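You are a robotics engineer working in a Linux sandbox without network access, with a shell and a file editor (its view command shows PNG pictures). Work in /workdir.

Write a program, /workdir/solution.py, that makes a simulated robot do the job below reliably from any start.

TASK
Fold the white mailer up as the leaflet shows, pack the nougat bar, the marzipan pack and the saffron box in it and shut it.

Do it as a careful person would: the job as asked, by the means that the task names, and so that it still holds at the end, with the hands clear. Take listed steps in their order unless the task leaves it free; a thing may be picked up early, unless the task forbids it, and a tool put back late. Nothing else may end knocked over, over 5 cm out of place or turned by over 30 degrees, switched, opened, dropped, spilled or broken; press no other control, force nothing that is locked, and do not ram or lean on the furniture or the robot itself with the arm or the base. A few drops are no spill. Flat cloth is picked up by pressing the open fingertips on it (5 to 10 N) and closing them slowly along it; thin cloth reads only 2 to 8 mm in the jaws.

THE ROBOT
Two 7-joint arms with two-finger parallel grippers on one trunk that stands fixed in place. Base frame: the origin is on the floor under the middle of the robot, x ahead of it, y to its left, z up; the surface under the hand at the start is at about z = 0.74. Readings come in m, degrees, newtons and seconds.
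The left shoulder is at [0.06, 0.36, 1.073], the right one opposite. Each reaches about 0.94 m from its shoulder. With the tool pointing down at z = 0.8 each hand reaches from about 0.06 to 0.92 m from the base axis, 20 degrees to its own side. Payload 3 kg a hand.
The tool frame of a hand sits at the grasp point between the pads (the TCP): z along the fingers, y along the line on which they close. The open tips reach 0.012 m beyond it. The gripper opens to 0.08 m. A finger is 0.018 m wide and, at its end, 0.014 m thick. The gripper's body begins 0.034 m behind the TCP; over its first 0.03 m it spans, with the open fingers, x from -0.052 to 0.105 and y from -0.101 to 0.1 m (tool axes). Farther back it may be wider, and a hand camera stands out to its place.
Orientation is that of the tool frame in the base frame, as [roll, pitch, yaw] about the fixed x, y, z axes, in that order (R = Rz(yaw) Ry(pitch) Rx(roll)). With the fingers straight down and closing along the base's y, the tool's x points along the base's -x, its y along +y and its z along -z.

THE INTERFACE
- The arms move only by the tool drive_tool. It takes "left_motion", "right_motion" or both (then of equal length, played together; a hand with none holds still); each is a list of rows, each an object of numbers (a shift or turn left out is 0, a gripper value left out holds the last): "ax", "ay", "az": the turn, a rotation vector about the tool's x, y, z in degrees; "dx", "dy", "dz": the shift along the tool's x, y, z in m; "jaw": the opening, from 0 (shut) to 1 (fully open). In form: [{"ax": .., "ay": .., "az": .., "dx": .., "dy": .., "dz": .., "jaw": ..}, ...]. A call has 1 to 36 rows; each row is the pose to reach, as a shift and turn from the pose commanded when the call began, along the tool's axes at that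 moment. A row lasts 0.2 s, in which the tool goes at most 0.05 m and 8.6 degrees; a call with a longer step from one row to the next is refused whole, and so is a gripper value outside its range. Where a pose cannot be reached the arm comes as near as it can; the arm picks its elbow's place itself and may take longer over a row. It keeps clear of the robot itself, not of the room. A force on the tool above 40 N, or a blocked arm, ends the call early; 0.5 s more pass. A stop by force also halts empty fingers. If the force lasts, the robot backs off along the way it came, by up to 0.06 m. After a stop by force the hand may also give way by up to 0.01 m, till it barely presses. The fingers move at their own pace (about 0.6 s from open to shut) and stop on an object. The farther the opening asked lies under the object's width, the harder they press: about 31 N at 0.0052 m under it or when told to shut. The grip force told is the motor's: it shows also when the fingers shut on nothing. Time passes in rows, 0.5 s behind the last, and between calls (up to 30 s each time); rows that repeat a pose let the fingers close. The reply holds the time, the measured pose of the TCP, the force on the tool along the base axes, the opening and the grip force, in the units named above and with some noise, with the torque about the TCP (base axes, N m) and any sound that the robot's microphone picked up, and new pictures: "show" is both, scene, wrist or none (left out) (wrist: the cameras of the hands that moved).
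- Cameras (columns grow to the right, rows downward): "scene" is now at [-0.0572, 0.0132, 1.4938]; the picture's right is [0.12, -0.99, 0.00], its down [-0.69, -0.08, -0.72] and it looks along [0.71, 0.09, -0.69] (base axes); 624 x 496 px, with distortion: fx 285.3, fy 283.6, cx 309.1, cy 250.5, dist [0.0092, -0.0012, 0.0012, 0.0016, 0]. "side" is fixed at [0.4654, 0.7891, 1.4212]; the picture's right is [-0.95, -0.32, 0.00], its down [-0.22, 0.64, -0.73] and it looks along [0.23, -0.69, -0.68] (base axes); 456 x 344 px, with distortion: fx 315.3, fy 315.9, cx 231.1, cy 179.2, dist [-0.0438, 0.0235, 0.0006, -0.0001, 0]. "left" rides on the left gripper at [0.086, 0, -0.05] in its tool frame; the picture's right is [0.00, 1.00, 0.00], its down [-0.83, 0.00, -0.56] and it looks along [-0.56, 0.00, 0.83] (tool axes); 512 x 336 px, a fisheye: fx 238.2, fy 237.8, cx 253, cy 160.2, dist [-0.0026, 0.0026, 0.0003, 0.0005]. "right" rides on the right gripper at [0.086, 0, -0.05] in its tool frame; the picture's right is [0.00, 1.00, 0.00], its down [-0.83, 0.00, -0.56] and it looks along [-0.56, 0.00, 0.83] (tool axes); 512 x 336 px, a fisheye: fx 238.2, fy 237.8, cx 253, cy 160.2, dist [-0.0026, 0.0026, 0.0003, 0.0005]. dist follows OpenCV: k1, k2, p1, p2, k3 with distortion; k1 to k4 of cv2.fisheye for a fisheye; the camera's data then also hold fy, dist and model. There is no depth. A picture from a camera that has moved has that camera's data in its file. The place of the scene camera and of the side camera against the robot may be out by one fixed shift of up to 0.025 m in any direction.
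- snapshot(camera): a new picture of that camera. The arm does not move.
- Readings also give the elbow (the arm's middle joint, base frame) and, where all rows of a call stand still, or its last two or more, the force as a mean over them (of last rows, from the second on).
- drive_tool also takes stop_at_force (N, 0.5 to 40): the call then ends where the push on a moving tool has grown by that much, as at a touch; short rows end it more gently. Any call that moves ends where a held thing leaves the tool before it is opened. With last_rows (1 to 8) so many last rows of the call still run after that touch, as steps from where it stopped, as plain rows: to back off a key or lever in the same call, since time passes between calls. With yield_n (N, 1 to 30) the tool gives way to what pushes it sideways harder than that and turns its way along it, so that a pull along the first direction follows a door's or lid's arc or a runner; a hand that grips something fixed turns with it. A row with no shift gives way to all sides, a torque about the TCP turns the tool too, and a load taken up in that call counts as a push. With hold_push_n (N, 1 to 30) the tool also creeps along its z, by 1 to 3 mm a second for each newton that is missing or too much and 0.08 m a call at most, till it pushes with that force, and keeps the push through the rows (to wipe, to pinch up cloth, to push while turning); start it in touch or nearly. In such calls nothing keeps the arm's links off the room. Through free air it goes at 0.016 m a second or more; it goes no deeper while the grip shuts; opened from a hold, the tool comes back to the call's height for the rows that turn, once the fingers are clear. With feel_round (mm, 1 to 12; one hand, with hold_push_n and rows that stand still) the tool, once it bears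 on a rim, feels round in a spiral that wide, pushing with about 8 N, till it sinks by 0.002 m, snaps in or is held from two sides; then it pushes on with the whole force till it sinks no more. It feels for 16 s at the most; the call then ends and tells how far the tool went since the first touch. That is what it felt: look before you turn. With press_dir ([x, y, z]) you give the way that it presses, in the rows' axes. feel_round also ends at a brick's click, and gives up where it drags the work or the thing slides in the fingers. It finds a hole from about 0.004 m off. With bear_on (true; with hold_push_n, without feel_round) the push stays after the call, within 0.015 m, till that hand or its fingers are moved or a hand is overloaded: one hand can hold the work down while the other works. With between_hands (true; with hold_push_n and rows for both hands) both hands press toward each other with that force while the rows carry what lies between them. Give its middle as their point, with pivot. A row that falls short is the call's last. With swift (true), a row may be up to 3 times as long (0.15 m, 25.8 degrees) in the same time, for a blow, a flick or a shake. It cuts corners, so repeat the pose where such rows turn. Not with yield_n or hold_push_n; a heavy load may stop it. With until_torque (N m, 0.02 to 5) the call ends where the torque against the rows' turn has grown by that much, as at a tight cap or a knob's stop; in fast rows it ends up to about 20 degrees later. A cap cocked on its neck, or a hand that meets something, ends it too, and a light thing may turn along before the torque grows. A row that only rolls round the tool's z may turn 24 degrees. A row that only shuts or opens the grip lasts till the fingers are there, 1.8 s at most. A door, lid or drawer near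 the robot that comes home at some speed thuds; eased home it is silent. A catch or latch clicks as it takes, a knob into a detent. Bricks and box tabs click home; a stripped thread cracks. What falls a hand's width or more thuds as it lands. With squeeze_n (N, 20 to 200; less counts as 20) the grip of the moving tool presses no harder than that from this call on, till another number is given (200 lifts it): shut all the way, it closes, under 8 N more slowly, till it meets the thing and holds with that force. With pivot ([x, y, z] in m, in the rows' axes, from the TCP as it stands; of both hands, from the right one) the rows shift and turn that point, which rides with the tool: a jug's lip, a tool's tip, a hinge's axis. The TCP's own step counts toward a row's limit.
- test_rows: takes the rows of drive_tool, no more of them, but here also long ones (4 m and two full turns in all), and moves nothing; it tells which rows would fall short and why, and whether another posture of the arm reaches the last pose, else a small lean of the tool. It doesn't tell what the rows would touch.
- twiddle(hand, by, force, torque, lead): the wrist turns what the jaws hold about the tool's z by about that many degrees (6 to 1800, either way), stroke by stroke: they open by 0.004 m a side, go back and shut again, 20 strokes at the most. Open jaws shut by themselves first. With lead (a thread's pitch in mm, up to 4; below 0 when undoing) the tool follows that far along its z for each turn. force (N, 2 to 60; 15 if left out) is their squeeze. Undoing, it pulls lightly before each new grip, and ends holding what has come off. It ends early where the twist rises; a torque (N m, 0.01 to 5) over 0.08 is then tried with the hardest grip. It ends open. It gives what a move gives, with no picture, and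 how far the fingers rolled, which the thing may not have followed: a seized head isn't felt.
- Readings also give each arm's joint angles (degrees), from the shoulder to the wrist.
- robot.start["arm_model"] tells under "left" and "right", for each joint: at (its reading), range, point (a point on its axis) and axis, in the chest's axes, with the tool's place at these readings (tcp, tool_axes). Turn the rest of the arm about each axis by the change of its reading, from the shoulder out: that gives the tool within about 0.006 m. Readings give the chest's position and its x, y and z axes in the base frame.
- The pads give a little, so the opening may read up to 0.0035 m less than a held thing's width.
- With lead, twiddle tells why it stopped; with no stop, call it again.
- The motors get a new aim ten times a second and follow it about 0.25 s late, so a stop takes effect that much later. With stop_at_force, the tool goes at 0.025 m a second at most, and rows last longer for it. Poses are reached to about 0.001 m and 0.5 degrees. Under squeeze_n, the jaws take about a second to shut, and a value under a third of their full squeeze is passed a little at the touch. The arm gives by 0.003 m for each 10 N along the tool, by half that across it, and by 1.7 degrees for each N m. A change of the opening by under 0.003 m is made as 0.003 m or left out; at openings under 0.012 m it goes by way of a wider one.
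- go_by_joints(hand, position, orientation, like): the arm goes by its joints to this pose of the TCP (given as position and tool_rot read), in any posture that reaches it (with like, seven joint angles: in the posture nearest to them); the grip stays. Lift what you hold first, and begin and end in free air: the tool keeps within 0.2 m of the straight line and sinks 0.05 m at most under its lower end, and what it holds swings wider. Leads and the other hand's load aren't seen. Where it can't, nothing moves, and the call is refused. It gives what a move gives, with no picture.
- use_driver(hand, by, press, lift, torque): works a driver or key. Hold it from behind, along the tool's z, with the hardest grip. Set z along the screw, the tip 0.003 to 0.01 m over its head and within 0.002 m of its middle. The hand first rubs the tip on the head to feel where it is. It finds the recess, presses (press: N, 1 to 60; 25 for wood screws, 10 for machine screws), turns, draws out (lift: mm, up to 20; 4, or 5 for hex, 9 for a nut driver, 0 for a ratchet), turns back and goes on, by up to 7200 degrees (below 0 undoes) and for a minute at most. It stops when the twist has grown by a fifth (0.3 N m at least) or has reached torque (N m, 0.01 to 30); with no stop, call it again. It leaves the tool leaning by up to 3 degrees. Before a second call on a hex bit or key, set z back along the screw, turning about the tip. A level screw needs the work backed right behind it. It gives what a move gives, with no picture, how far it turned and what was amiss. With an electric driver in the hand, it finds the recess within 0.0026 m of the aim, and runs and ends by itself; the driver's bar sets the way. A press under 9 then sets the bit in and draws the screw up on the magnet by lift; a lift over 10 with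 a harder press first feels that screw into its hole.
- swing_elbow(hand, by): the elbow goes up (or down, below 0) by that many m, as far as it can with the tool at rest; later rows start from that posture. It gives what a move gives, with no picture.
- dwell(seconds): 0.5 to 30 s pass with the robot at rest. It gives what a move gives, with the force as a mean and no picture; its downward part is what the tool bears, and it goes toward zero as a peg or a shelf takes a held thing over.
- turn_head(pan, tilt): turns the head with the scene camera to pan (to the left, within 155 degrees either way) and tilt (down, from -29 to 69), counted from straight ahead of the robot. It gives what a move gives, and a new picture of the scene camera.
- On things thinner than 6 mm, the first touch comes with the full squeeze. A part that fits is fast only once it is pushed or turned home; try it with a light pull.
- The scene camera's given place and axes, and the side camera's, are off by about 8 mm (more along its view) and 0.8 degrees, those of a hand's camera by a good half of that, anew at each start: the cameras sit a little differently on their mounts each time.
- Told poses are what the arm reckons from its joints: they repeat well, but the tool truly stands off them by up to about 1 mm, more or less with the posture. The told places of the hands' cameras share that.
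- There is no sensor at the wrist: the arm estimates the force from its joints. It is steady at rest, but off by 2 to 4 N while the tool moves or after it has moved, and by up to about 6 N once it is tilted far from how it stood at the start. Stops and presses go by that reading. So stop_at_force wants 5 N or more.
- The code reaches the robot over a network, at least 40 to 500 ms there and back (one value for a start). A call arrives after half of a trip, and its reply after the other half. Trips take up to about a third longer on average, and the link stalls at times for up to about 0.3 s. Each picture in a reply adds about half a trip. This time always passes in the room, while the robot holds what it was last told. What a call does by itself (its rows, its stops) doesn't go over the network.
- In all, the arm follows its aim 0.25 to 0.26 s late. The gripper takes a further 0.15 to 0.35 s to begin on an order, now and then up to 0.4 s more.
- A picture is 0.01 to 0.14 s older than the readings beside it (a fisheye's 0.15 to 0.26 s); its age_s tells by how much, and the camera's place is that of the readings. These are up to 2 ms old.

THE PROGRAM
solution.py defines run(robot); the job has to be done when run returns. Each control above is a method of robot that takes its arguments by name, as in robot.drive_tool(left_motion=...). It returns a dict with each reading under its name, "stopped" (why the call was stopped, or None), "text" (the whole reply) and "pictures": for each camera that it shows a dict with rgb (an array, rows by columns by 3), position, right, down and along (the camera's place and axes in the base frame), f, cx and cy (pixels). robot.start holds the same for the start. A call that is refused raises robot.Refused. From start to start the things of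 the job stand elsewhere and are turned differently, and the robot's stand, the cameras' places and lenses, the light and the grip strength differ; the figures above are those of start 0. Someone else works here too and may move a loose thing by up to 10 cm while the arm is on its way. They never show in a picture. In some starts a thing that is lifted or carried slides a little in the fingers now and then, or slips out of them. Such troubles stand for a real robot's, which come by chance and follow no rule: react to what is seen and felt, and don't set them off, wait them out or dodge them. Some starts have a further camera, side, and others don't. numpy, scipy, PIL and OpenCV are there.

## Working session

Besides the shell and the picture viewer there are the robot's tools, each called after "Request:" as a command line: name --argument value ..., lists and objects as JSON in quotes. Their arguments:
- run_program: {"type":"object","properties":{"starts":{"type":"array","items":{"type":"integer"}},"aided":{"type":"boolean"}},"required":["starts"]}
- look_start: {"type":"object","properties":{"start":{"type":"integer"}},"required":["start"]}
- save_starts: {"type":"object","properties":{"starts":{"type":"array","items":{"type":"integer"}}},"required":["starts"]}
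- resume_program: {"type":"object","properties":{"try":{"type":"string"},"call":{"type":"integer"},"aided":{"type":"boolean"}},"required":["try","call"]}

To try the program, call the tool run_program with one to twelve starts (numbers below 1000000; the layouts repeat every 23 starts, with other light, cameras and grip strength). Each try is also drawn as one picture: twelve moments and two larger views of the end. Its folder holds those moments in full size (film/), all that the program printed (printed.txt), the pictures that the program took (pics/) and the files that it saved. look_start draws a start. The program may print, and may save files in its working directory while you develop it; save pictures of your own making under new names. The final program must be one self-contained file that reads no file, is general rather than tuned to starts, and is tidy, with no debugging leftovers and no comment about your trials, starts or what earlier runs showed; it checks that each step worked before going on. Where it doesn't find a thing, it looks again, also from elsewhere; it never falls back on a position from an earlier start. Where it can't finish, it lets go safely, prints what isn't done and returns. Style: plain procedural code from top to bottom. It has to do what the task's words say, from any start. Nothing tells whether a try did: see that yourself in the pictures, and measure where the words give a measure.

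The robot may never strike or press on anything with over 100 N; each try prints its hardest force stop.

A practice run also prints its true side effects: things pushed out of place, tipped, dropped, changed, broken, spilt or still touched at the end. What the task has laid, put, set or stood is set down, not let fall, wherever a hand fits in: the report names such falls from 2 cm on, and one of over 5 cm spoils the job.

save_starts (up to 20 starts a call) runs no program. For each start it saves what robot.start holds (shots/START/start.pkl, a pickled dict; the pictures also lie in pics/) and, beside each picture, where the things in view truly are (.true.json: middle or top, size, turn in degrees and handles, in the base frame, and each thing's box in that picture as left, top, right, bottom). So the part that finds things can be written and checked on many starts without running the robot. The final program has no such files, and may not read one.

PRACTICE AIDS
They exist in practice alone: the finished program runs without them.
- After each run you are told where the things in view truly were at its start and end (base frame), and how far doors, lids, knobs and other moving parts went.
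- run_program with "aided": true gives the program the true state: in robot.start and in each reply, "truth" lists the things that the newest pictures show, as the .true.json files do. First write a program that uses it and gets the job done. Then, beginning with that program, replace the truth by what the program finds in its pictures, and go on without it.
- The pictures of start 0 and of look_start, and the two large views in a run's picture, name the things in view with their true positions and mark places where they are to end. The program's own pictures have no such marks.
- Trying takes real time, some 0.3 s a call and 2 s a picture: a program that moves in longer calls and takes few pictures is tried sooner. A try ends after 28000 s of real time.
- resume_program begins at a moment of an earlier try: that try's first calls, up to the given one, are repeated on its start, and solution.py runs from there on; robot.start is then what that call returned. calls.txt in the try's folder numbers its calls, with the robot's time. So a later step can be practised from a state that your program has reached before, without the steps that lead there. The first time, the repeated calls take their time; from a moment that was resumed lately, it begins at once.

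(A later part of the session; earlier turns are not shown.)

```bash
cd /workdir && cat lib.py && cat plan.py
```

```text
"""Fold the mailer, pack the three goods and shut it. Lengths are in mm, angles in degrees."""
import re
from itertools import product

import numpy as np
import cv2
from scipy import ndimage
from scipy.spatial.transform import Rotation

TABLE = 740.0
TIP = 12.0
X, Y, Z = np.eye(3)
CELL = 5.0
GRID = np.stack(np.broadcast_arrays(*np.mgrid[150:1150:CELL, -750:900:CELL], TABLE), -1)
TRAY = (-0.3, -0.21)
S = {}


class Trouble(Exception):
    """A step did not go as planned."""


# ---------------------------------------------------------------- geometry

def sin(a):
    return np.sin(np.radians(a))


def cos(a):
    return np.cos(np.radians(a))


def shift(x, y=0.0, z=0.0):
    T = np.eye(4)
    T[:3, 3] = x if np.ndim(x) else (x, y, z)
    return T


def turn(axis, angle, about=(0, 0, 0)):
    x, y, z = axis
    K = np.array([[0, -z, y], [z, 0, -x], [-y, x, 0]], float)
    T = np.eye(4)
    T[:3, :3] += sin(angle) * K + (1 - cos(angle)) * K @ K
    T[:3, 3] = about - T[:3, :3] @ about
    return T


def unit(vectors):
    return vectors / np.linalg.norm(vectors, axis=-1, keepdims=True)


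def inv(T):
    return np.linalg.inv(T)


def apply(T, points):
    return np.asarray(points, float) @ T[:3, :3].T + T[:3, 3]


def rotvec(T):
    return Rotation.from_matrix(T[:3, :3]).as_rotvec(degrees=True)


def from_rotvec(vector, place=(0, 0, 0)):
    T = shift(np.array(place, float))
    T[:3, :3] = Rotation.from_rotvec(vector, degrees=True).as_matrix()
    return T


def between(A, B, t):
    D = inv(A) @ B
    return A @ from_rotvec(rotvec(D) * t, D[:3, 3] * t)


def heading(T):
    return np.degrees(np.arctan2(T[1, 0], T[0, 0]))


def level(place, yaw):
    """A frame that lies on the table."""
    return shift(place[0], place[1], TABLE) @ turn(Z, yaw)


def apart(A, B):
    """The greatest distance between the corners of the box's floor at two places."""
    return np.linalg.norm(apply(A - B, [(u, v, 0) for u in (-98, 98) for v in (-56, 56)]), axis=1).max()


def above(pose, height):
    return shift(0, 0, height) @ pose


def tool(place, camera, lean=0.0, toward=0.0, contact=(0, 0, 0)):
    """Pose of the fingertips, pointing down.

    camera is the azimuth of the camera's side; the hand leans toward another azimuth.
    contact is the point of the fingers (tool axes, from the tips) that comes to place.
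    """
    lean_axis = (-sin(toward), cos(toward), 0)
    return (shift(np.array(place, float)) @ turn(lean_axis, lean) @ turn(Z, camera) @ turn(X, 180)
            @ shift(-np.array(contact, float)))


def mirrored(side, pose):
    """A pose that is meant for the box's right side, for that side."""
    return np.diag([side, 1, 1, 1]) @ pose @ np.diag([1, side, 1, 1])


# ---------------------------------------------------------------- the blank
# Flat coordinates: x to the right, y toward the lid, z up, origin under the middle of the floor.
# Each panel: parent, a point of its hinge, the hinge's axis, outline. The floor may rock on its back edge.

CARD = 3.0
PANELS = {
    'floor': (None, (0, 56.5), -X, [(-98.2, -56.5), (98.2, -56.5), (98.2, 56.5), (-98.2, 56.5)]),
    'front': ('floor', (0, -56.5), -X, [(-94.8, -56.5), (-94.8, -123.5), (-10, -123.5), (-7, -116.5), (0, -113.5),
                                        (7, -116.5), (10, -123.5), (94.8, -123.5), (94.8, -56.5)]),
    'back': ('floor', (0, 56.5), X, [(-94.8, 56.5), (94.8, 56.5), (94.8, 123.5), (-94.8, 123.5)]),
    'lid': ('back', (0, 123.5), X, [(-87, 123.5), (87, 123.5), (87, 233), (-87, 233)]),
    'flap': ('lid', (0, 233), X, [(-82.5, 233), (82.5, 233), (82.5, 276), (80, 285), (73.5, 291.5), (64.5, 294),
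                                  (-64.5, 294), (-73.5, 291.5), (-80, 285), (-82.5, 276)]),
}
for side in (-1, 1):
    for name, parent, hinge, outline in (
            ('front ear', 'front', 94.8, [(94.8, -59.5), (94.8, -121), (123, -120), (147, -106), (147, -59.5)]),
            ('back ear', 'back', 94.8, [(94.8, 59.5), (147, 59.5), (147, 106), (123, 120), (94.8, 121)]),
            ('outer', 'floor', 98.2, [(98.2, -58), (165.3, -58), (165.3, 58), (98.2, 58)]),
            ('top', ('outer', side), 165.3, [(165.3, -54), (172, -54), (172, 54), (165.3, 54)]),
            ('inner', ('top', side), 172, [(172, -54), (236, -51), (236, 51), (172, 54)]),
            ('wing', 'lid', 87, [(87, 125), (100, 127), (115, 136), (130, 150), (145, 172), (145, 206), (87, 226)])):
        PANELS[name, side] = (parent, (side * hinge, 0), -side * Y, [(side * x, y) for x, y in outline][::side])
FLAT = dict.fromkeys(PANELS, 0.0)


def crease(name, angle):
    """The motion of a panel that folds by angle, in flat coordinates."""
    _, hinge, axis, _ = PANELS[name]
    return turn(axis, angle, (hinge[0], hinge[1], CARD / 2))


def panel_frames(box, angles):
    frames = {}
    for name, (parent, *_) in PANELS.items():
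        frames[name] = frames.get(parent, box) @ crease(name, angles.get(name, 0))
    return frames


# ---------------------------------------------------------------- moving

HANDS = {-1: 'left', 1: 'right'}
SHOULDERS = {'left': np.array([60, 360, 1073.0]), 'right': np.array([60, -360, 1073.0])}


def measured(hand):
    reply = S['reply']
    T = shift(np.array(reply[hand + '_position']) * 1000)
    T[:3, :3] = Rotation.from_euler('xyz', reply[hand + '_tool_rot'], degrees=True).as_matrix()
    return T @ shift(0, 0, TIP)


def opening(hand):
    return S['reply'][hand + '_grip_width'] * 1000


def row(start, goal, jaw):
    D = shift(0, 0, TIP) @ inv(start) @ goal @ shift(0, 0, -TIP)
    values = dict(zip(('dx', 'dy', 'dz', 'ax', 'ay', 'az'), map(float, np.r_[D[:3, 3] / 1000, rotvec(D)])))
    if jaw is not None:
        values['jaw'] = float(np.clip(jaw / 80, 0, 1))
    return values


def move(paths, jaw=None, step=40.0, twist=8.0, watch=False, **options):
    """Take the fingertips of one or both hands through their poses.

    True if it ended early: at a touch (with stop_at_force) or at the loss of the held thing (with watch).
    """
    paths = {hand: path if isinstance(path, list) else [path] for hand, path in paths.items()}
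    poses = {hand: [S[hand]] for hand in paths}
    for k in range(max(map(len, paths.values()))):
        legs = {hand: (poses[hand][-1], path[min(k, len(path) - 1)]) for hand, path in paths.items()}
        count = int(np.ceil(max(max(np.linalg.norm(B[:3, 3] - A[:3, 3]) / step,
                                    np.linalg.norm(rotvec(inv(A) @ B)) / twist, 0.5) for A, B in legs.values())))
        for hand, (A, B) in legs.items():
            poses[hand] += [between(A, B, (i + 1) / count) for i in range(count)]
    done = 1
    while done < len(poses[hand]):
        part = {hand: poses[hand][done:done + 36] for hand in poses}
        rows = {hand + '_motion': [row(S[hand], T, (jaw or {}).get(hand)) for T in part[hand]] for hand in part}
        reply = S['reply'] = S['robot'].drive_tool(**rows, **options)
        stop = reply['stopped'] or ''
        short = [line for line in reply['text'].split('\n') if 'out of reach' in line]
        for name in HANDS.values():
            if name + ' hand' in stop or (name in part and (stop or short)):
                S[name] = measured(name)
            elif name in part:
                S[name] = part[name][-1]
        if 'left the tool' in stop and not watch:
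            done += int(re.search(r'row (\d+)', stop)[1]) - 1
        elif short and any(np.linalg.norm(S[name][:3, 3] - part[name][-1][:3, 3]) > 12 for name in part):
            raise Trouble(short[0])
        elif stop and not ('left the tool' in stop or 'stop_at_force' in options):
            raise Trouble(stop)
        elif stop:
            return True
        else:
            done += 36
    return False


def work(paths, **options):
    """Like move, with the poses in the box's frame."""
    return move({hand: list(S['box'] @ np.reshape(path, (-1, 4, 4))) for hand, path in paths.items()}, **options)


def local(hand):
    """The pose that the hand was sent to, in the box's frame."""
    return inv(S['box']) @ S[hand]


def grip(hand, width, **options):
    move({hand: [S[hand]] * 2}, jaw={hand: width}, **options)


def holds_card(hand):
    return 1.2 < opening(hand) < 6


def back_off(hand, distance):
    move({hand: S[hand] @ shift(0, 0, -distance)})


def let_go(hand, distance):
    grip(hand, 30)
    back_off(hand, distance)


def way_round(hand, start, end):
    """Poses from start to end, turning the way round that keeps the wrist's roll within its range."""
    shortest = (heading(end) - heading(start) + 180) % 360 - 180
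    turned = turn(Z, shortest, start[:3, 3]) @ start
    ways = []
    for angle in (shortest, shortest - np.copysign(360, shortest)):
        way = [between(turned, end, t) for t in np.linspace(0, 1, 25)]
        way = [turn(Z, angle * (t - 1), T[:3, 3]) @ T for t, T in zip(np.linspace(0, 1, 25), way)]
        rolls = np.unwrap(np.r_[S['reply'][hand + '_joint angles'][6], posture(hand, np.array(way))[4]], period=360)
        ways.append((abs(rolls[-1] + 45) + abs(angle) / 50, way[::8]))
    return min(ways, key=lambda option: option[0])[1]


def swing(goals, height=None, **options):
    """Move through free air; at that height, if given."""
    def raised(pose):
        return pose if height is None else above(pose, max(TABLE + height - pose[2, 3], 0))

    move({hand: way_round(hand, raised(S[hand]), raised(goal)) + [goal] for hand, goal in goals.items()}, **options)
    S.update({hand: measured(hand) for hand in goals})


def travel(hand, goal):
    """Go through free air by the joints, ending with the elbow up."""
    tcp = goal @ shift(0, 0, -TIP)
    S['reply'] = S['robot'].go_by_joints(
        hand=hand, position=(tcp[:3, 3] / 1000).tolist(), like=[0, 15, 0, 120, 0, 55, 0],
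        orientation=Rotation.from_matrix(tcp[:3, :3]).as_euler('xyz', degrees=True).tolist())
    S[hand] = measured(hand)


def park(hand):
    side = 1 if hand == 'right' else -1
    swing({hand: tool((520, -side * max(400 - side * S['box'][1, 3], 330), TABLE + 280), 180)}, 220)


def bear_on(hand, force):
    """Press straight down from just above, and keep pressing until the hand next moves."""
    move({hand: [S[hand]] * 12}, hold_push_n=force, bear_on=True, press_dir=(-S[hand][2, :3]).tolist())
    S[hand] = measured(hand)


def lift_off(hand, height):
    move({hand: above(S[hand], height)})
    S[hand] = measured(hand)


def legs(a, b, step):
    a, b = np.array(a, float), np.array(b, float)
    count = int(np.abs(b - a).max() // step) + 1
    return [a + (b - a) * (i + 1) / count for i in range(count)]


def route(stages, step):
    """Values that lead from each stage to the next in small steps."""
    return [values for a, b in zip(stages, stages[1:]) for values in legs(a, b, step)]

# ---------------------------------------------------------------- room to work

def distance_map(blocked):
    """Distance from each cell to the blocked ones; below 0 inside them."""
    return CELL * (ndimage.distance_transform_edt(~blocked) - ndimage.distance_transform_edt(blocked))


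def largest(mask):
    labels, _ = ndimage.label(ndimage.binary_opening(mask, iterations=2))
    return labels == np.bincount(labels[labels > 0], minlength=2)[1:].argmax() + 1


def map_table(views):
    """Sort the table into free wood, the low tray, and everything else, which counts as tall."""
    i, j = np.moveaxis(np.clip(apply(inv(S['box']), GRID)[..., :2] + 300, 0, 599).astype(int), -1, 0)
    blank = ndimage.binary_dilation(PANEL_MAP[i, j] >= 0, iterations=3)
    votes = colour_seen(views, GRID, (0, 0), 0.11)
    sure = largest((votes > 0.7 * colour_seen(views, GRID, (0, 0), np.inf)) | blank)
    rows, columns = [np.flatnonzero(count > 0.35 * count.max()) for count in (sure.sum(1), sure.sum(0))]
    wood = (votes > 0) & largest((votes > 0) | blank)
    top = np.zeros_like(wood)
    top[rows[0]:, columns[0]:columns[-1] + 1] = True
    green = top & ~wood & (colour_seen(views, GRID, TRAY, 0.07) > 0)
    tray = np.zeros(wood.shape, np.uint8)
    patch = np.argwhere(largest(ndimage.binary_closing(green, iterations=3)))
    if len(patch):
        cv2.fillConvexPoly(tray, cv2.boxPoints(cv2.minAreaRect(patch[:, ::-1])).round().astype(np.int32), 1)
    other = top & ~wood & ~blank & ~ndimage.binary_dilation(tray, iterations=3)
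    tall = ndimage.binary_opening(other, iterations=3)
    S['to_tall'], S['to_any'], S['to_edge'] = distance_map(tall), distance_map(tall | (tray > 0)), distance_map(~top)
    S['to_bare'], S['tray'] = np.minimum(S['to_any'], S['to_edge']), GRID[tray > 0]


def least(name, places, points):
    """For each place of the box, the least value of a distance map under its points."""
    points = np.unique(np.round(np.reshape(points, (-1, 3))[:, :2] / 8) * 8, axis=0)
    cells = (places[:, :2, :2] @ points.T + places[:, :2, 3:] - GRID[0, 0, :2, None]) / CELL + 0.5
    i, j = [np.clip(cells[:, k].astype(int), 0, GRID.shape[k] - 1) for k in (0, 1)]
    return S[name][i, j].min(1, initial=999)


def lack(value, wanted, scale):
    return (np.maximum(wanted - value, 0) / scale) ** 2


def posture(hand, poses):
    """With the elbow up: points along the arm, the wrist's distance from the shoulder, and its three joints."""
    shoulder, axis = SHOULDERS[hand], poses[..., :3, 2]
    hub = poses[..., :3, 3] - 222 * axis
    wrist = hub
    for _ in range(4):
        span = np.linalg.norm(wrist - shoulder, axis=-1, keepdims=True)
        line = (wrist - shoulder) / span
        across = unit(np.cross(Z, line))
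        droop = np.degrees(np.arccos(np.clip((span ** 2 + 392.8 ** 2 - 326.6 ** 2) / (2 * span * 392.8), -1, 1))) + 12.1
        forearm = cos(droop) * line + sin(droop) * np.cross(across, line)
        hinge = unit(np.cross(forearm, axis))
        wrist = hub - 88 * np.cross(axis, hinge)
    twist = np.arctan2((np.cross(across, hinge) * forearm).sum(-1), (across * hinge).sum(-1))
    roll = np.arctan2((poses[..., :3, 0] * hinge).sum(-1), (poses[..., :3, 1] * hinge).sum(-1))
    bend = np.arccos((forearm * axis).sum(-1))
    roll = np.degrees(roll) * -np.sign(shoulder[1])
    points = np.stack([wrist, hub, hub + 100 * axis] + [wrist - back * forearm for back in (70, 140, 210)], -2)
    return points, span[..., 0], np.degrees(twist), np.degrees(bend), (roll + 225) % 360 - 225


def strain(hand, poses):
    """0 for poses that the arm reaches at ease; about 1 where it gets tight."""
    points, span, twist, bend, roll = posture(hand, poses)
    wrist = points[..., 0, :]
    far_shoulder = np.linalg.norm(wrist - SHOULDERS[hand] * (1, -1, 1), axis=-1)
    return (lack(-span, -670, 35) + lack(-span, -700, 3) + lack(span, 350, 30) + lack(-np.abs(twist), -95, 20) + lack(bend, 25, 10)
            + lack(-bend, -150, 15) + lack(-np.abs(roll + 45), -145, 20) + lack(wrist[..., 0], 250, 30)
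            + lack(far_shoulder, 320, 30))


def crowding(places, scene):
    """For each place of the box: over 1 where the arms come too near each other."""
    left, right = [posture(hand, places[:, None] @ np.array(scene[hand]))[0] for hand in HANDS.values()]
    gaps = np.linalg.norm(left[:, :, None, :, None] - right[:, None, :, None], axis=-1).min((1, 2, 3, 4))
    return lack(gaps, 175, 20) + lack(gaps, 150, 4)


HAND_POINTS = np.array([(0, y, 0) for y in (-40, 0, 40)] + [(105, 0, -46), (105, 0, -85)]
                       + [(x, y, z) for x in (-31, 31) for y in (-100, -50, 0, 50, 100) for z in (-46, -112)]
                       + [(60 * cos(a), 60 * sin(a), z) for a in range(0, 360, 45) for z in (-170, -260)])


def shape(angles, pose=np.eye(4)):
    chosen = np.arange(len(EDGE_PANEL))
    return on_edges(stacked_frames(pose, angles), chosen, np.full(len(chosen), CARD / 2))


def trouble_at(places, scenes, card, resting, proven=None):
    """How bad each place of the box is for the card's points and the hands' poses; resting points need the table.

    A scene holds poses that the hands take at the same time. Only the strain beyond that at a proven place counts.
    """
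    points = np.vstack([card] + [apply(T, HAND_POINTS) for scene in scenes for poses in scene.values() for T in poses])
    low = least('to_any', places, points[points[:, 2] < 34])
    high = np.min([least('to_tall', places, points[(points[:, 2] > z) & (points[:, 2] < z + 100)]) + 0.2 * max(z, 0)
                   for z in (-10, 90, 190)], axis=0)
    cost = (lack(low, 25, 15) + lack(low, 10, 3) + lack(high, 40, 20) + lack(high, 15, 4)
            + lack(least('to_edge', places, [(u, v, 0) for u, v in resting]), 20, 8))
    for scene in scenes:
        for hand, poses in scene.items():
            borne = 0 if proven is None else strain(hand, proven @ np.array(poses))
            cost += np.maximum(strain(hand, places[:, None] @ np.array(poses)) - borne, 0).max(1)
        if len(scene) == 2:
            cost += crowding(places, scene)
    return cost


def best_place(liked, yaws, *needs, reach=180):
    """The place nearest to the liked one (x, y, yaw) that meets the needs."""
    steps = np.arange(-reach, reach + 1, 12)
    changes = np.array([(x, y, yaw - liked[2]) for x in steps for y in steps for yaw in yaws])
    places = np.array([level((0, 0), yaw) for yaw in yaws] * len(steps) ** 2)
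    places[:, :2, 3] = changes[:, :2] + liked[:2]
    proven = level(liked, liked[2]) if len(yaws) > 1 else None
    cost = np.concatenate([trouble_at(part, *needs, proven) for part in np.array_split(places, len(yaws))])
    return places[np.argmin(cost + ((changes / (90, 120, 30)) ** 2).sum(1))]
```

```bash
cd /workdir && cat steps.py
```

```text
# ---------------------------------------------------------------- surveying

def survey():
    """Find the flat blank from three sides with each hand, which also calibrates their cameras, and map the table."""
    for aside in (0, 90, -90):
        S.update(mounts={}, angles=dict(FLAT), to_bare=np.ones(GRID.shape[:2]))
        views = []
        for x, y, camera, lean in ((500, 0, 180, 0), (600, 40, 100, 15), (650, -20, 15, 0)):
            swing({'left': tool((x, aside + 360 + y, TABLE + 290), camera, lean, camera),
                   'right': tool((x, aside - 100 - y, TABLE + 290), -camera, lean, -camera)}, jaw={'left': 0, 'right': 0})
            views += [picture('left'), picture('right')]
        if find_flat_blank(views) > 1.1 and fit_mailer(views, calibrate=True) > 0.8:
            S['box'], S['angles'] = level(S['box'][:2, 3], heading(S['box'])), dict(FLAT)
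            map_table(views + [picture(hand, S['robot'].start['pictures'][hand]) for hand in HANDS.values()])
            return
    raise Trouble('the flat mailer was not found')


def locate(*hands, ranges=None):
    """Look at the box from where the hands are; failing that, with the first of them from above."""
    if look(*hands, ranges=ranges):
        return
    hand = hands[0]
    start = S[hand]
    for u, v in ((0, 0), (60, -60), (-60, -60)):
        swing({hand: tool(apply(S['box'], (u, v, 260)) + 70 * start[:3, 0] * (1, 1, 0), heading(start))}, 260)
        if look(hand, ranges=ranges):
            return swing({hand: start}, 260)
    raise Trouble('the mailer is not where it should be')


def take_hold(hand, hold):
    """Grasp a wall; hold is the hand's pose while the box stands level."""
    for _ in range(3):
        rocked = crease('floor', S['angles']['floor']) @ hold
        swing({hand: S['box'] @ rocked @ shift(0, 0, -60)}, 125, jaw={hand: 34})
        if not work({hand: rocked}, stop_at_force=12):
            grip(hand, 0, squeeze_n=200)
            if 1.2 < opening(hand) < 12:
                return
        let_go(hand, 100)
        locate(hand, ranges={'floor': (0, 27)})
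    raise Trouble('a wall could not be grasped')


def slide(hand, goal):
    """Slide the box by the wall that the hand holds, round what stands in the way."""
    S['place'] = goal
    for _ in range(5):
        hold, start = local(hand), S['box']
        if apart(start, goal) < 25:
            return
        angle = (heading(goal) - heading(start) + 120) % 360 - 120
        count = int(max(abs(angle) / 15, np.linalg.norm(goal[:2, 3] - start[:2, 3]) / 60)) + 1
        way = []
        for t in np.arange(1, count) / count:
            yaw = heading(start) + t * angle
            way.append(best_place((*(start[:2, 3] * (1 - t) + goal[:2, 3] * t), yaw), [yaw], [{hand: [hold]}],
                                  shape(S['angles']), [(0, 0)], reach=96))
        move({hand: [above(place, 2) @ hold for place in [start] + way + [goal]] + [goal @ hold]}, step=25, twist=6, watch=True)
        reached = S[hand] @ inv(hold)
        S['box'] = level(reached[:2, 3], heading(reached))
        if opening(hand) < 1.2:
            let_go(hand, 100)
            locate(hand, ranges={'floor': (0, 27), 'front': (40, 92)})
            take_hold(hand, crease('front', S['angles']['front'] - 90) @ hold)
            work({hand: hold}, step=5)
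            S['angles'].update(floor=0, front=89)
    raise Trouble('the mailer could not be moved')


# ---------------------------------------------------------------- the front wall

def pinch(u, skew=0, camera=0, v=-98.5):
    """A hand that pinches the front wall from its free edge, in flat coordinates."""
    return shift(u, v, CARD / 2) @ turn(Z, skew) @ tool((0, 0, 0), camera, 90, -90)


def front_hold(grasp, angle=90, roll=0, lift=0):
    """The hand on the raised front wall; the box may be rolled onto a side crease."""
    return shift(0, 0, lift) @ turn(Y, roll, (np.sign(roll) * 98.2, 0, 0)) @ crease('front', angle) @ grasp


def front_grasp():
    """Where the right hand has the upright front wall now."""
    return inv(front_hold(np.eye(4))) @ local('right')


def at_edge(side, u, v, z, lean=2.9, width=60, depth=0):
    """The pad of the outer finger is at the blank's front edge."""
    return tool((u, v, z), 90 - 90 * side, lean, -90, (0, side * width / 2, -depth))


def on_lid(u, lean, toward, v=170):
    """Shut fingers on the lid. A hand that leans far has its camera on top."""
    return tool((u, v, 3), toward + 180 * (lean > 20), lean, toward)


def plan_scoop():
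    """How far to push the blank back first, which hand takes its edge and where, and how the other holds the lid."""
    pushes = np.arange(0, 121, 30)
    places = np.array([S['box'] @ shift(0, push) for push in pushes])
    to_push = (pushes > 0) * (1 + trouble_at(places, [], shape({}), [(0, 0)])) + pushes / 100
    options = []
    for side, u, lean, toward in product(HANDS, (-70, -40, 40, 70), (18, 35), (0, 25, 50, 90)):
        holder = on_lid(np.clip(u, -40, 40), lean, 90 + side * toward)
        scene = {HANDS[-side]: [holder],
                 HANDS[side]: [at_edge(side, u, -150, 0), at_edge(side, u, -135, 9.5, 30, 80), at_edge(side, u, -78, 104),
                               at_edge(side, u, -51, 138, 38, 0, 20), front_hold(pinch(u, 0, 90 - 90 * side), 55)]}
        costs = trouble_at(places, [scene], np.zeros((1, 3)), [(u, -135), (u, 170)]) + to_push
        options.append((costs.min() + (side < 0) + (abs(u) + lean) / 300, pushes[costs.argmin()], side, u, holder))
    return min(options, key=lambda option: option[0])[1:]


def push_blank(side, distance):
    """Push the flat blank toward its lid, with the finger's pad beside the notch."""
    hand = HANDS[side]
    work({hand: [at_edge(side, 17, -131, 60), at_edge(side, 17, -131, 8)]})
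    work({hand: at_edge(side, 17, -131, 1.3)}, step=4)
    work({hand: at_edge(side, 17, distance - 123.5, 1.3)}, step=6)
    work({hand: at_edge(side, 17, distance - 130, 1.3)}, step=4)
    work({hand: at_edge(side, 17, distance - 133, 120)})
    S['box'] = S['box'] @ shift(0, distance)


def scoop(side, u, holder):
    """With the lid held down, lift the front edge by the pad, then go under it and pinch it."""
    def edge(*values):
        return at_edge(side, u, *values)

    def arc(angle, push=7.5):
        radius = 180 - push - 2 * (angle / 37) ** 2
        return edge(56.5 - radius * cos(angle), radius * sin(angle))

    hand, other = HANDS[side], HANDS[-side]
    work({hand: edge(-133, 10), other: above(holder, 37)})
    work({hand: [edge(-133, -0.3), edge(-121.5, -0.3)], other: above(holder, 9)}, step=3.5)
    bear_on(other, 16)
    work({hand: [edge(-121.5, -2.5), edge(-116, -2.5)]}, step=1.5)
    work({hand: [arc(angle) for angle in np.r_[np.arange(-0.3, 10, 0.7), np.arange(11, 39, 1.3)]]})
    work({hand: [arc(38, -12), edge(-150, 90)]})
    work({hand: edge(-135, 40, 30, 80)}, jaw={hand: 80})
    work({hand: edge(-135, 9.5, 30, 80)}, step=10)
    if not work({hand: edge(-106, 9.5, 30, 80)}, stop_at_force=6):
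        work({hand: edge(-51, 138, 38, 0, 20)}, step=8)
        grip(hand, 0, squeeze_n=40)
    lift_off(other, 110)
    return holds_card(hand)


def take_blank():
    """Pick up the front wall, and by it bring the blank to where there is room."""
    for _ in range(6):
        push, side, u, holder = plan_scoop()
        hand, other, expected = HANDS[side], HANDS[-side], S['box']
        swing({other: expected @ above(holder, 170), hand: expected @ at_edge(side, u, -133, 130)}, jaw={other: 0, hand: 60})
        if not look(hand, other):
            survey()
        elif np.linalg.norm(S['box'][:2, 3] - expected[:2, 3]) > 15:
            continue
        elif push:
            push_blank(side, push)
        elif scoop(side, u, holder):
            grasp = pinch(u, 0, 90 - 90 * side)
            park(other)
            work({hand: front_hold(grasp, 55, lift=15)}, step=15)
            work({hand: [front_hold(grasp, angle, lift=-1) for angle in range(55, 91, 5)]}, step=5)
            S['angles'].update(floor=3, front=86, back=10)
            slide(hand, first_place())
            return let_go(hand, 90)
        else:
            lift_off(hand, 60)
    raise Trouble('the front wall could not be picked up')


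def on_front(v, z):
    """The lower edge of the outer finger's pad."""
    return tool((40, v, z), 0, contact=(0, 17, 0))


def fold_front():
    """Press the front wall far over, so that it springs back to upright, and pinch it near its right end."""
    S['angles'].update(floor=8, front=50, back=9)
    over_front = tool((60, -90, 130), 0)
    swing({'left': S['box'] @ above(LID_HOLD, 150), 'right': S['box'] @ over_front}, jaw={'left': 0, 'right': 46})
    locate('right', 'left', ranges={'front': (35, 70)})
    work({'left': above(LID_HOLD, 37)})
    work({'left': above(LID_HOLD, 9)}, step=10)
    bear_on('left', 24)
    way = [on_front(v, z) for v, z in ((-72, 60), (-39, 56), (-9, 56))]
    for height in (25, 22, 19, 16):
        edge = apply(panel_frames(np.eye(4), S['angles'])['front'], (0, -123.5, 0))[1]
        work({'right': [on_front(edge - 15, 100), on_front(edge - 15, 62)]}, step=15)
        work({'right': way}, jaw={'right': 34}, step=8)
        work({'right': [on_front(2, height)] * 3}, step=2)
        deepest = measured('right')
        work({'right': way[::-1] + [on_front(-72, 95)]}, step=8)
        work({'right': over_front})
        S['angles'].update({'floor': 5, 'front': 86, 'back': 5, ('front ear', -1): -15, ('front ear', 1): -15})
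        locate('right')
        _, v, z = apply(inv(S['box']) @ deepest, (0, 17, 0))
        if np.degrees(np.arctan2(z - CARD / 2, -56.5 - v)) > 151.3:
            break
    else:
        raise Trouble('the front wall does not fold')
    S['angles'].update(floor=5, front=89)
    take_hold('right', front_hold(CORNER[1], 89))
    lift_off('left', 110)
    work({'right': front_hold(CORNER[1], lift=-1)}, step=5)
    S['angles'].update(floor=0, front=89, back=4)


LID_HOLD = on_lid(30, 18, 90, 195)
CORNER = {1: pinch(68, 15), -1: pinch(-62, -22, 180, -100)}


# ---------------------------------------------------------------- the back wall

def under_wing(out, z):
    return tool((-105 - 0.707 * out, 191.5 + 0.707 * out, z), -135, 30, 135, (0, 40, 0))


def left_wing_hold(pitch, back, lid):
    return (turn(X, pitch, (0, -56.5, 1.5)) @ crease('back', back) @ crease('lid', lid) @ shift(-105, 193, 1.5)
            @ tool((0, 0, 0), -135, 90, 135))


BACK_FOLD = [(22, 18, 3), (0, 60, -10), (0, 105, -55), (0, 135, -88), (0, 70, -43)]
OPEN_BACK = {'front': 90, 'back': 52, 'lid': -38}


def first_place():
    scenes = [{'right': [on_front(2, 25)], 'left': [LID_HOLD]},
              {'right': [front_hold(CORNER[1])], 'left': [under_wing(55, 11)] + [left_wing_hold(*stage) for stage in BACK_FOLD]}]
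    return best_place((570, 80, -20), range(-60, 41, 10), scenes, shape({'front': 90}), [(0, -40), (40, 0), (20, 170)])


def fold_back():
    """Pinch the lid's left wing and fold the back wall over with it."""
    if apart(S['box'], S['place']) > 50:
        park('left')
        slide('right', S['place'])
    for _ in range(3):
        swing({'left': S['box'] @ under_wing(55, 110)}, jaw={'left': 80})
        look('left', 'right')
        grasp = front_grasp()
        work({'left': under_wing(55, 25), 'right': front_hold(grasp, 85, roll=10)})
        work({'left': [under_wing(55, 11), under_wing(22, 11)]}, step=6)
        work({'right': front_hold(grasp, 85)}, twist=4)
        work({'left': left_wing_hold(*BACK_FOLD[0])}, step=10, twist=4)
        grip('left', 0, squeeze_n=40)
        if holds_card('left'):
            work({'left': [left_wing_hold(*stage) for stage in route(BACK_FOLD, 5)]}, step=15, twist=5)
        folded = holds_card('left')
        let_go('left', 130)
        work({'right': front_hold(grasp)})
        if folded:
            return S['angles'].update(OPEN_BACK)
    raise Trouble('the back wall could not be folded by the wing')


# ---------------------------------------------------------------- the left side

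def left_pad(out, v, z, camera, lean=0):
    """The inner face of the open outer finger; camera is 0 outward and 90 toward the front."""
    return tool((-out, v, z), 180 + camera, lean, 180, (0, 40, 0))


def left_tips(out, v, z=34, lean=0, camera=0):
    return tool((-out, v, z), 180 + camera, lean, 90)


LEFT_BACK_EAR = [left_pad(*point) for point in (
    (175, 108, 29, 45, 18), (136, 104, 29, 45, 18), (134, 68, 30, 45, 15), (124, 42, 32, 55, 8), (108, 28, 32, 75, 3),
    (92, 26, 32, 90), (70, 33, 32, 90))]
LEFT_FRONT_EAR = [left_tips(*point) for point in (
    (128, -106, 34, 12), (135, -80, 34, 8), (133, -45, 34, 4), (112, -28), (88, -22), (68, -26))]


def second_place():
    scenes = [{'right': [front_hold(CORNER[1])], 'left': LEFT_BACK_EAR[::2] + LEFT_FRONT_EAR[::2]}]
    return best_place((620, 90, -75), range(-105, -44, 10), scenes, shape(OPEN_BACK), [(-110, -30), (-110, 30), (20, 0)])


def ears_in(hand, side):
    ears = [('front ear', side), ('back ear', side)]
    S['angles'].update(dict.fromkeys(ears, 80))
    locate(hand, ranges=dict.fromkeys(ears, (-24, 90)))
    return min(S['angles'][ear] for ear in ears) > 40


def fold_left_ears():
    slide('right', second_place())
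    for _ in range(3):
        swing({'left': S['box'] @ left_pad(185, 108, 150, 45, 18)}, 150, jaw={'left': 80})
        look('left', 'right')
        work({'left': left_pad(175, 108, 45, 45, 18)})
        work({'left': LEFT_BACK_EAR}, step=8, twist=6)
        work({'left': [left_pad(120, 20, 32, 90), left_pad(125, 10, 90, 90)]}, step=12)
        grip('left', 0)
        work({'left': [left_tips(135, -50, 100, 6, 50), left_tips(128, -106, 90, 12)]})
        work({'left': LEFT_FRONT_EAR}, step=8)
        work({'left': [left_tips(70, -18), left_tips(70, -15, 90)]}, step=10)
        work({'left': left_tips(130, 0, 170)})
        if ears_in('left', -1):
            return park('left')
    raise Trouble('the left ears do not stay in')


def prebend_left():
    """Roll the box onto its left wall, which then stays far enough up for a finger to go under it."""
    slide('right', third_place())
    look('left', 'right')
    work({'right': [front_hold(front_grasp(), roll=-angle) for angle in route([0, 60, 0], 5)]})
    S['angles']['outer', -1] = 20


FLAP_GRASP = shift(45, 268, 1.5) @ tool((0, 0, 0), 170, 90, 80)
FLAP_FOLD = [(89, -14, 3), (89, -50, 10), (89, -105, 58), (89, -112, 108), (89, -55, 55)]


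def flap_hold(back, lid, flap=0, grasp=FLAP_GRASP):
    return crease('back', back) @ crease('lid', lid) @ crease('flap', flap) @ grasp


def under_flap(out, below, angles):
    place = apply(panel_frames(np.eye(4), angles)['flap'], (45 + 0.17 * out, 268 + out, 0))
    return tool(place - below * Z, 170, 30, 80, (0, 40, 0))


def under_side(side, angle, lean=20, extra=0):
    return tool((side * (98.2 + 138 * cos(angle) + extra), -5, 1.5 + 138 * sin(angle)), 270, lean, 90 - 90 * side,
                (0, side * 14, -18))


def astride_side(side, z, lean=0, out=95):
    return tool((side * out, -5, z), 270, lean, 90 - 90 * side)


def third_place():
    scenes = [{'right': [front_hold(CORNER[1]), under_side(-1, 17, extra=25), under_side(-1, 55)],
               'left': [under_flap(65, 20, OPEN_BACK), flap_hold(72, -27)]},
              {'right': [astride_side(-1, 25)], 'left': [flap_hold(*stage) for stage in FLAP_FOLD]},
              {'right': [front_hold(CORNER[1], roll=-angle) for angle in (30, 60)]}]
    return best_place((565, 30, -15), range(-35, 46, 10), scenes, shape(OPEN_BACK), [(-118, 0), (60, 0)])


def take_flap():
    """Pinch the flap, so that the lid steers the back wall."""
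    for _ in range(3):
        swing({'left': S['box'] @ under_flap(65, -90, OPEN_BACK)}, 220, jaw={'left': 80})
        look('left', 'right', ranges={'lid': (-55, -20)})
        work({'left': [under_flap(65, 20, S['angles']), under_flap(3, 20, S['angles'])]}, step=15)
        work({'left': flap_hold(72, -27)}, step=10, twist=4)
        grip('left', 0, squeeze_n=200)
        if holds_card('left'):
            return S['angles'].update(back=72, lid=-27)
        let_go('left', 70)
    raise Trouble('the flap could not be grasped')


def raise_side(hand, side, start):
    work({hand: [under_side(side, angle) for angle in np.linspace(start, 55, 8)]
          + [under_side(side, angle, 15) for angle in np.linspace(60, 90, 6)]}, step=10)


def roll_in(hand, side):
    """Sweep the inner wall over the ears with the inner finger, and squeeze and press it until its tabs click."""
    def over(out, z, lean=15):
        return tool((side * out, -5, z), 270, lean, 90 - 90 * side, (0, side * 32, 0))

    work({hand: over(107, 118)}, jaw={hand: 50})
    work({hand: [over(95 + 50 * cos(angle), 71 + 50 * sin(angle)) for angle in range(105, 181, 15)]}, step=10)
    work({hand: [over(54, 50, 8), over(56, 29, 0)]}, step=8)
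    work({hand: astride_side(side, 29, out=92)}, jaw={hand: 30}, step=2, squeeze_n=200)
    for _ in range(5):
        work({hand: [astride_side(side, 29)] * 3}, jaw={hand: 8.5})
        if opening(hand) > 11:
            work({hand: [astride_side(side, 30, 7), astride_side(side, 29)]}, twist=2)
        if opening(hand) < 11:
            work({hand: astride_side(side, 15)}, step=1.5)
            if 'click' in S['reply']['text']:
                S['angles'].update({(name, side): 90 for name in ('front ear', 'back ear', 'outer', 'top', 'inner')})
                work({hand: astride_side(side, 28)}, jaw={hand: 25})
                work({hand: astride_side(side, 24)}, step=1.5)
                return grip(hand, 0)
        work({hand: astride_side(side, 29)}, jaw={hand: 24})
    raise Trouble('the tabs of the %s wall did not click in' % HANDS[side])


def leave_side(hand):
    """Let go of a side wall, pressing its tabs fully home on the way."""
    grip(hand, 24)
    bear_on(hand, 22)
    back_off(hand, 110)


def close_left_side():
    """The left hand holds the back wall upright by the flap while the right one rolls the side in."""
    prebend_left()
    take_flap()
    let_go('right', 50)
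    swing({'right': S['box'] @ above(under_side(-1, 17, extra=25), 80)}, jaw={'right': 0})
    look('right', ranges={('outer', -1): (0, 35)})
    overhangs = least('to_edge', S['box'][None], [(-195, -5, 0)])[0] < 0
    start = -4 if overhangs else 14
    grasp = inv(flap_hold(72, -27, 0, np.eye(4))) @ local('left')
    work({'right': [under_side(-1, start, extra=25), under_side(-1, start)]}, step=10)
    raise_side('right', -1, start)
    work({'left': [flap_hold(*stage, 0, grasp) for stage in legs((72, -27), (92, -12), 3)]}, step=10)
    roll_in('right', -1)
    S['box'] = S['box'] @ shift(0, -8)  # the hand at the flap pushes the box ahead a little
    S['angles'].update(front=90, back=90, lid=-13)
    look('right', 'left')
    fold_flap()


def fold_flap():
    grasp = inv(flap_hold(*FLAP_FOLD[0], np.eye(4))) @ local('left')
    work({'left': [flap_hold(*stage, grasp) for stage in route(FLAP_FOLD, 5)]}, step=15, twist=5)
    if not holds_card('left'):
        raise Trouble('the flap slipped from the fingers')
    let_go('left', 70)
    S['angles'].update(lid=-55, flap=52)
    look('left', ranges={'lid': (-80, -20)})
    park('left')


# ---------------------------------------------------------------- the right side

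def right_tips(u, v, z=42, lean=10, forward=0):
    return shift(u, v, z) @ turn(X, forward) @ tool((0, 0, 0), 270, lean, 0)


RIGHT_BACK_EAR = [right_tips(*point) for point in (
    (195, 76, 44, 20, 12), (137, 74, 44, 20, 12), (136, 45, 42, 15, 8), (124, 26, 42, 10, 3), (102, 16), (80, 18), (68, 32), (68, 43))]
RIGHT_FRONT_EAR = [right_tips(*point) for point in (
    (135, -95), (140, -60), (134, -40), (122, -25), (102, -16), (80, -18), (68, -32), (68, -43))]


def fourth_place():
    scenes = [{'right': [astride_side(-1, 24), front_hold(CORNER[-1], roll=-10)]},
              {'right': [front_hold(CORNER[-1])],
               'left': RIGHT_BACK_EAR[::3] + RIGHT_FRONT_EAR[::3] + [under_side(1, 21, extra=25), under_side(1, 55), astride_side(1, 24)]}]
    return best_place((580, 150, 100), range(70, 141, 10), scenes, shape(S['angles']), [(-98, 0), (95, 0)])


def fold_right_ears():
    slide('right', fourth_place())
    leave_side('right')
    locate('right', ranges={'lid': (-80, -20)})
    take_hold('right', front_hold(CORNER[-1], 88))
    slide('right', S['place'])
    travel('left', S['box'] @ right_tips(200, 0, 200, 20))
    grip('left', 0)
    look('left')
    for _ in range(3):
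        work({'left': [right_tips(200, 76, 130, 20, 12), RIGHT_BACK_EAR[0]]})
        work({'left': RIGHT_BACK_EAR}, step=8)
        work({'left': [right_tips(68, 15), right_tips(68, 0, 85), right_tips(135, -95, 85)]}, step=15)
        work({'left': RIGHT_FRONT_EAR}, step=8)
        work({'left': [right_tips(68, -15), right_tips(68, -10, 100), right_tips(170, -10, 150)]}, step=15)
        if ears_in('left', 1):
            return
    raise Trouble('the right ears do not stay in')


def close_right_side():
    grasp = front_grasp()
    work({'left': above(under_side(1, 21, extra=25), 80)})
    work({'right': front_hold(grasp, roll=-10)}, twist=3)
    work({'left': [under_side(1, 21, extra=25), under_side(1, 21)]}, step=10)
    work({'right': front_hold(grasp)}, twist=3)
    raise_side('left', 1, 21)
    roll_in('left', 1)
    let_go('right', 60)
    move({'right': shift(0, -150, 60) @ S['right']})
    park('right')
```

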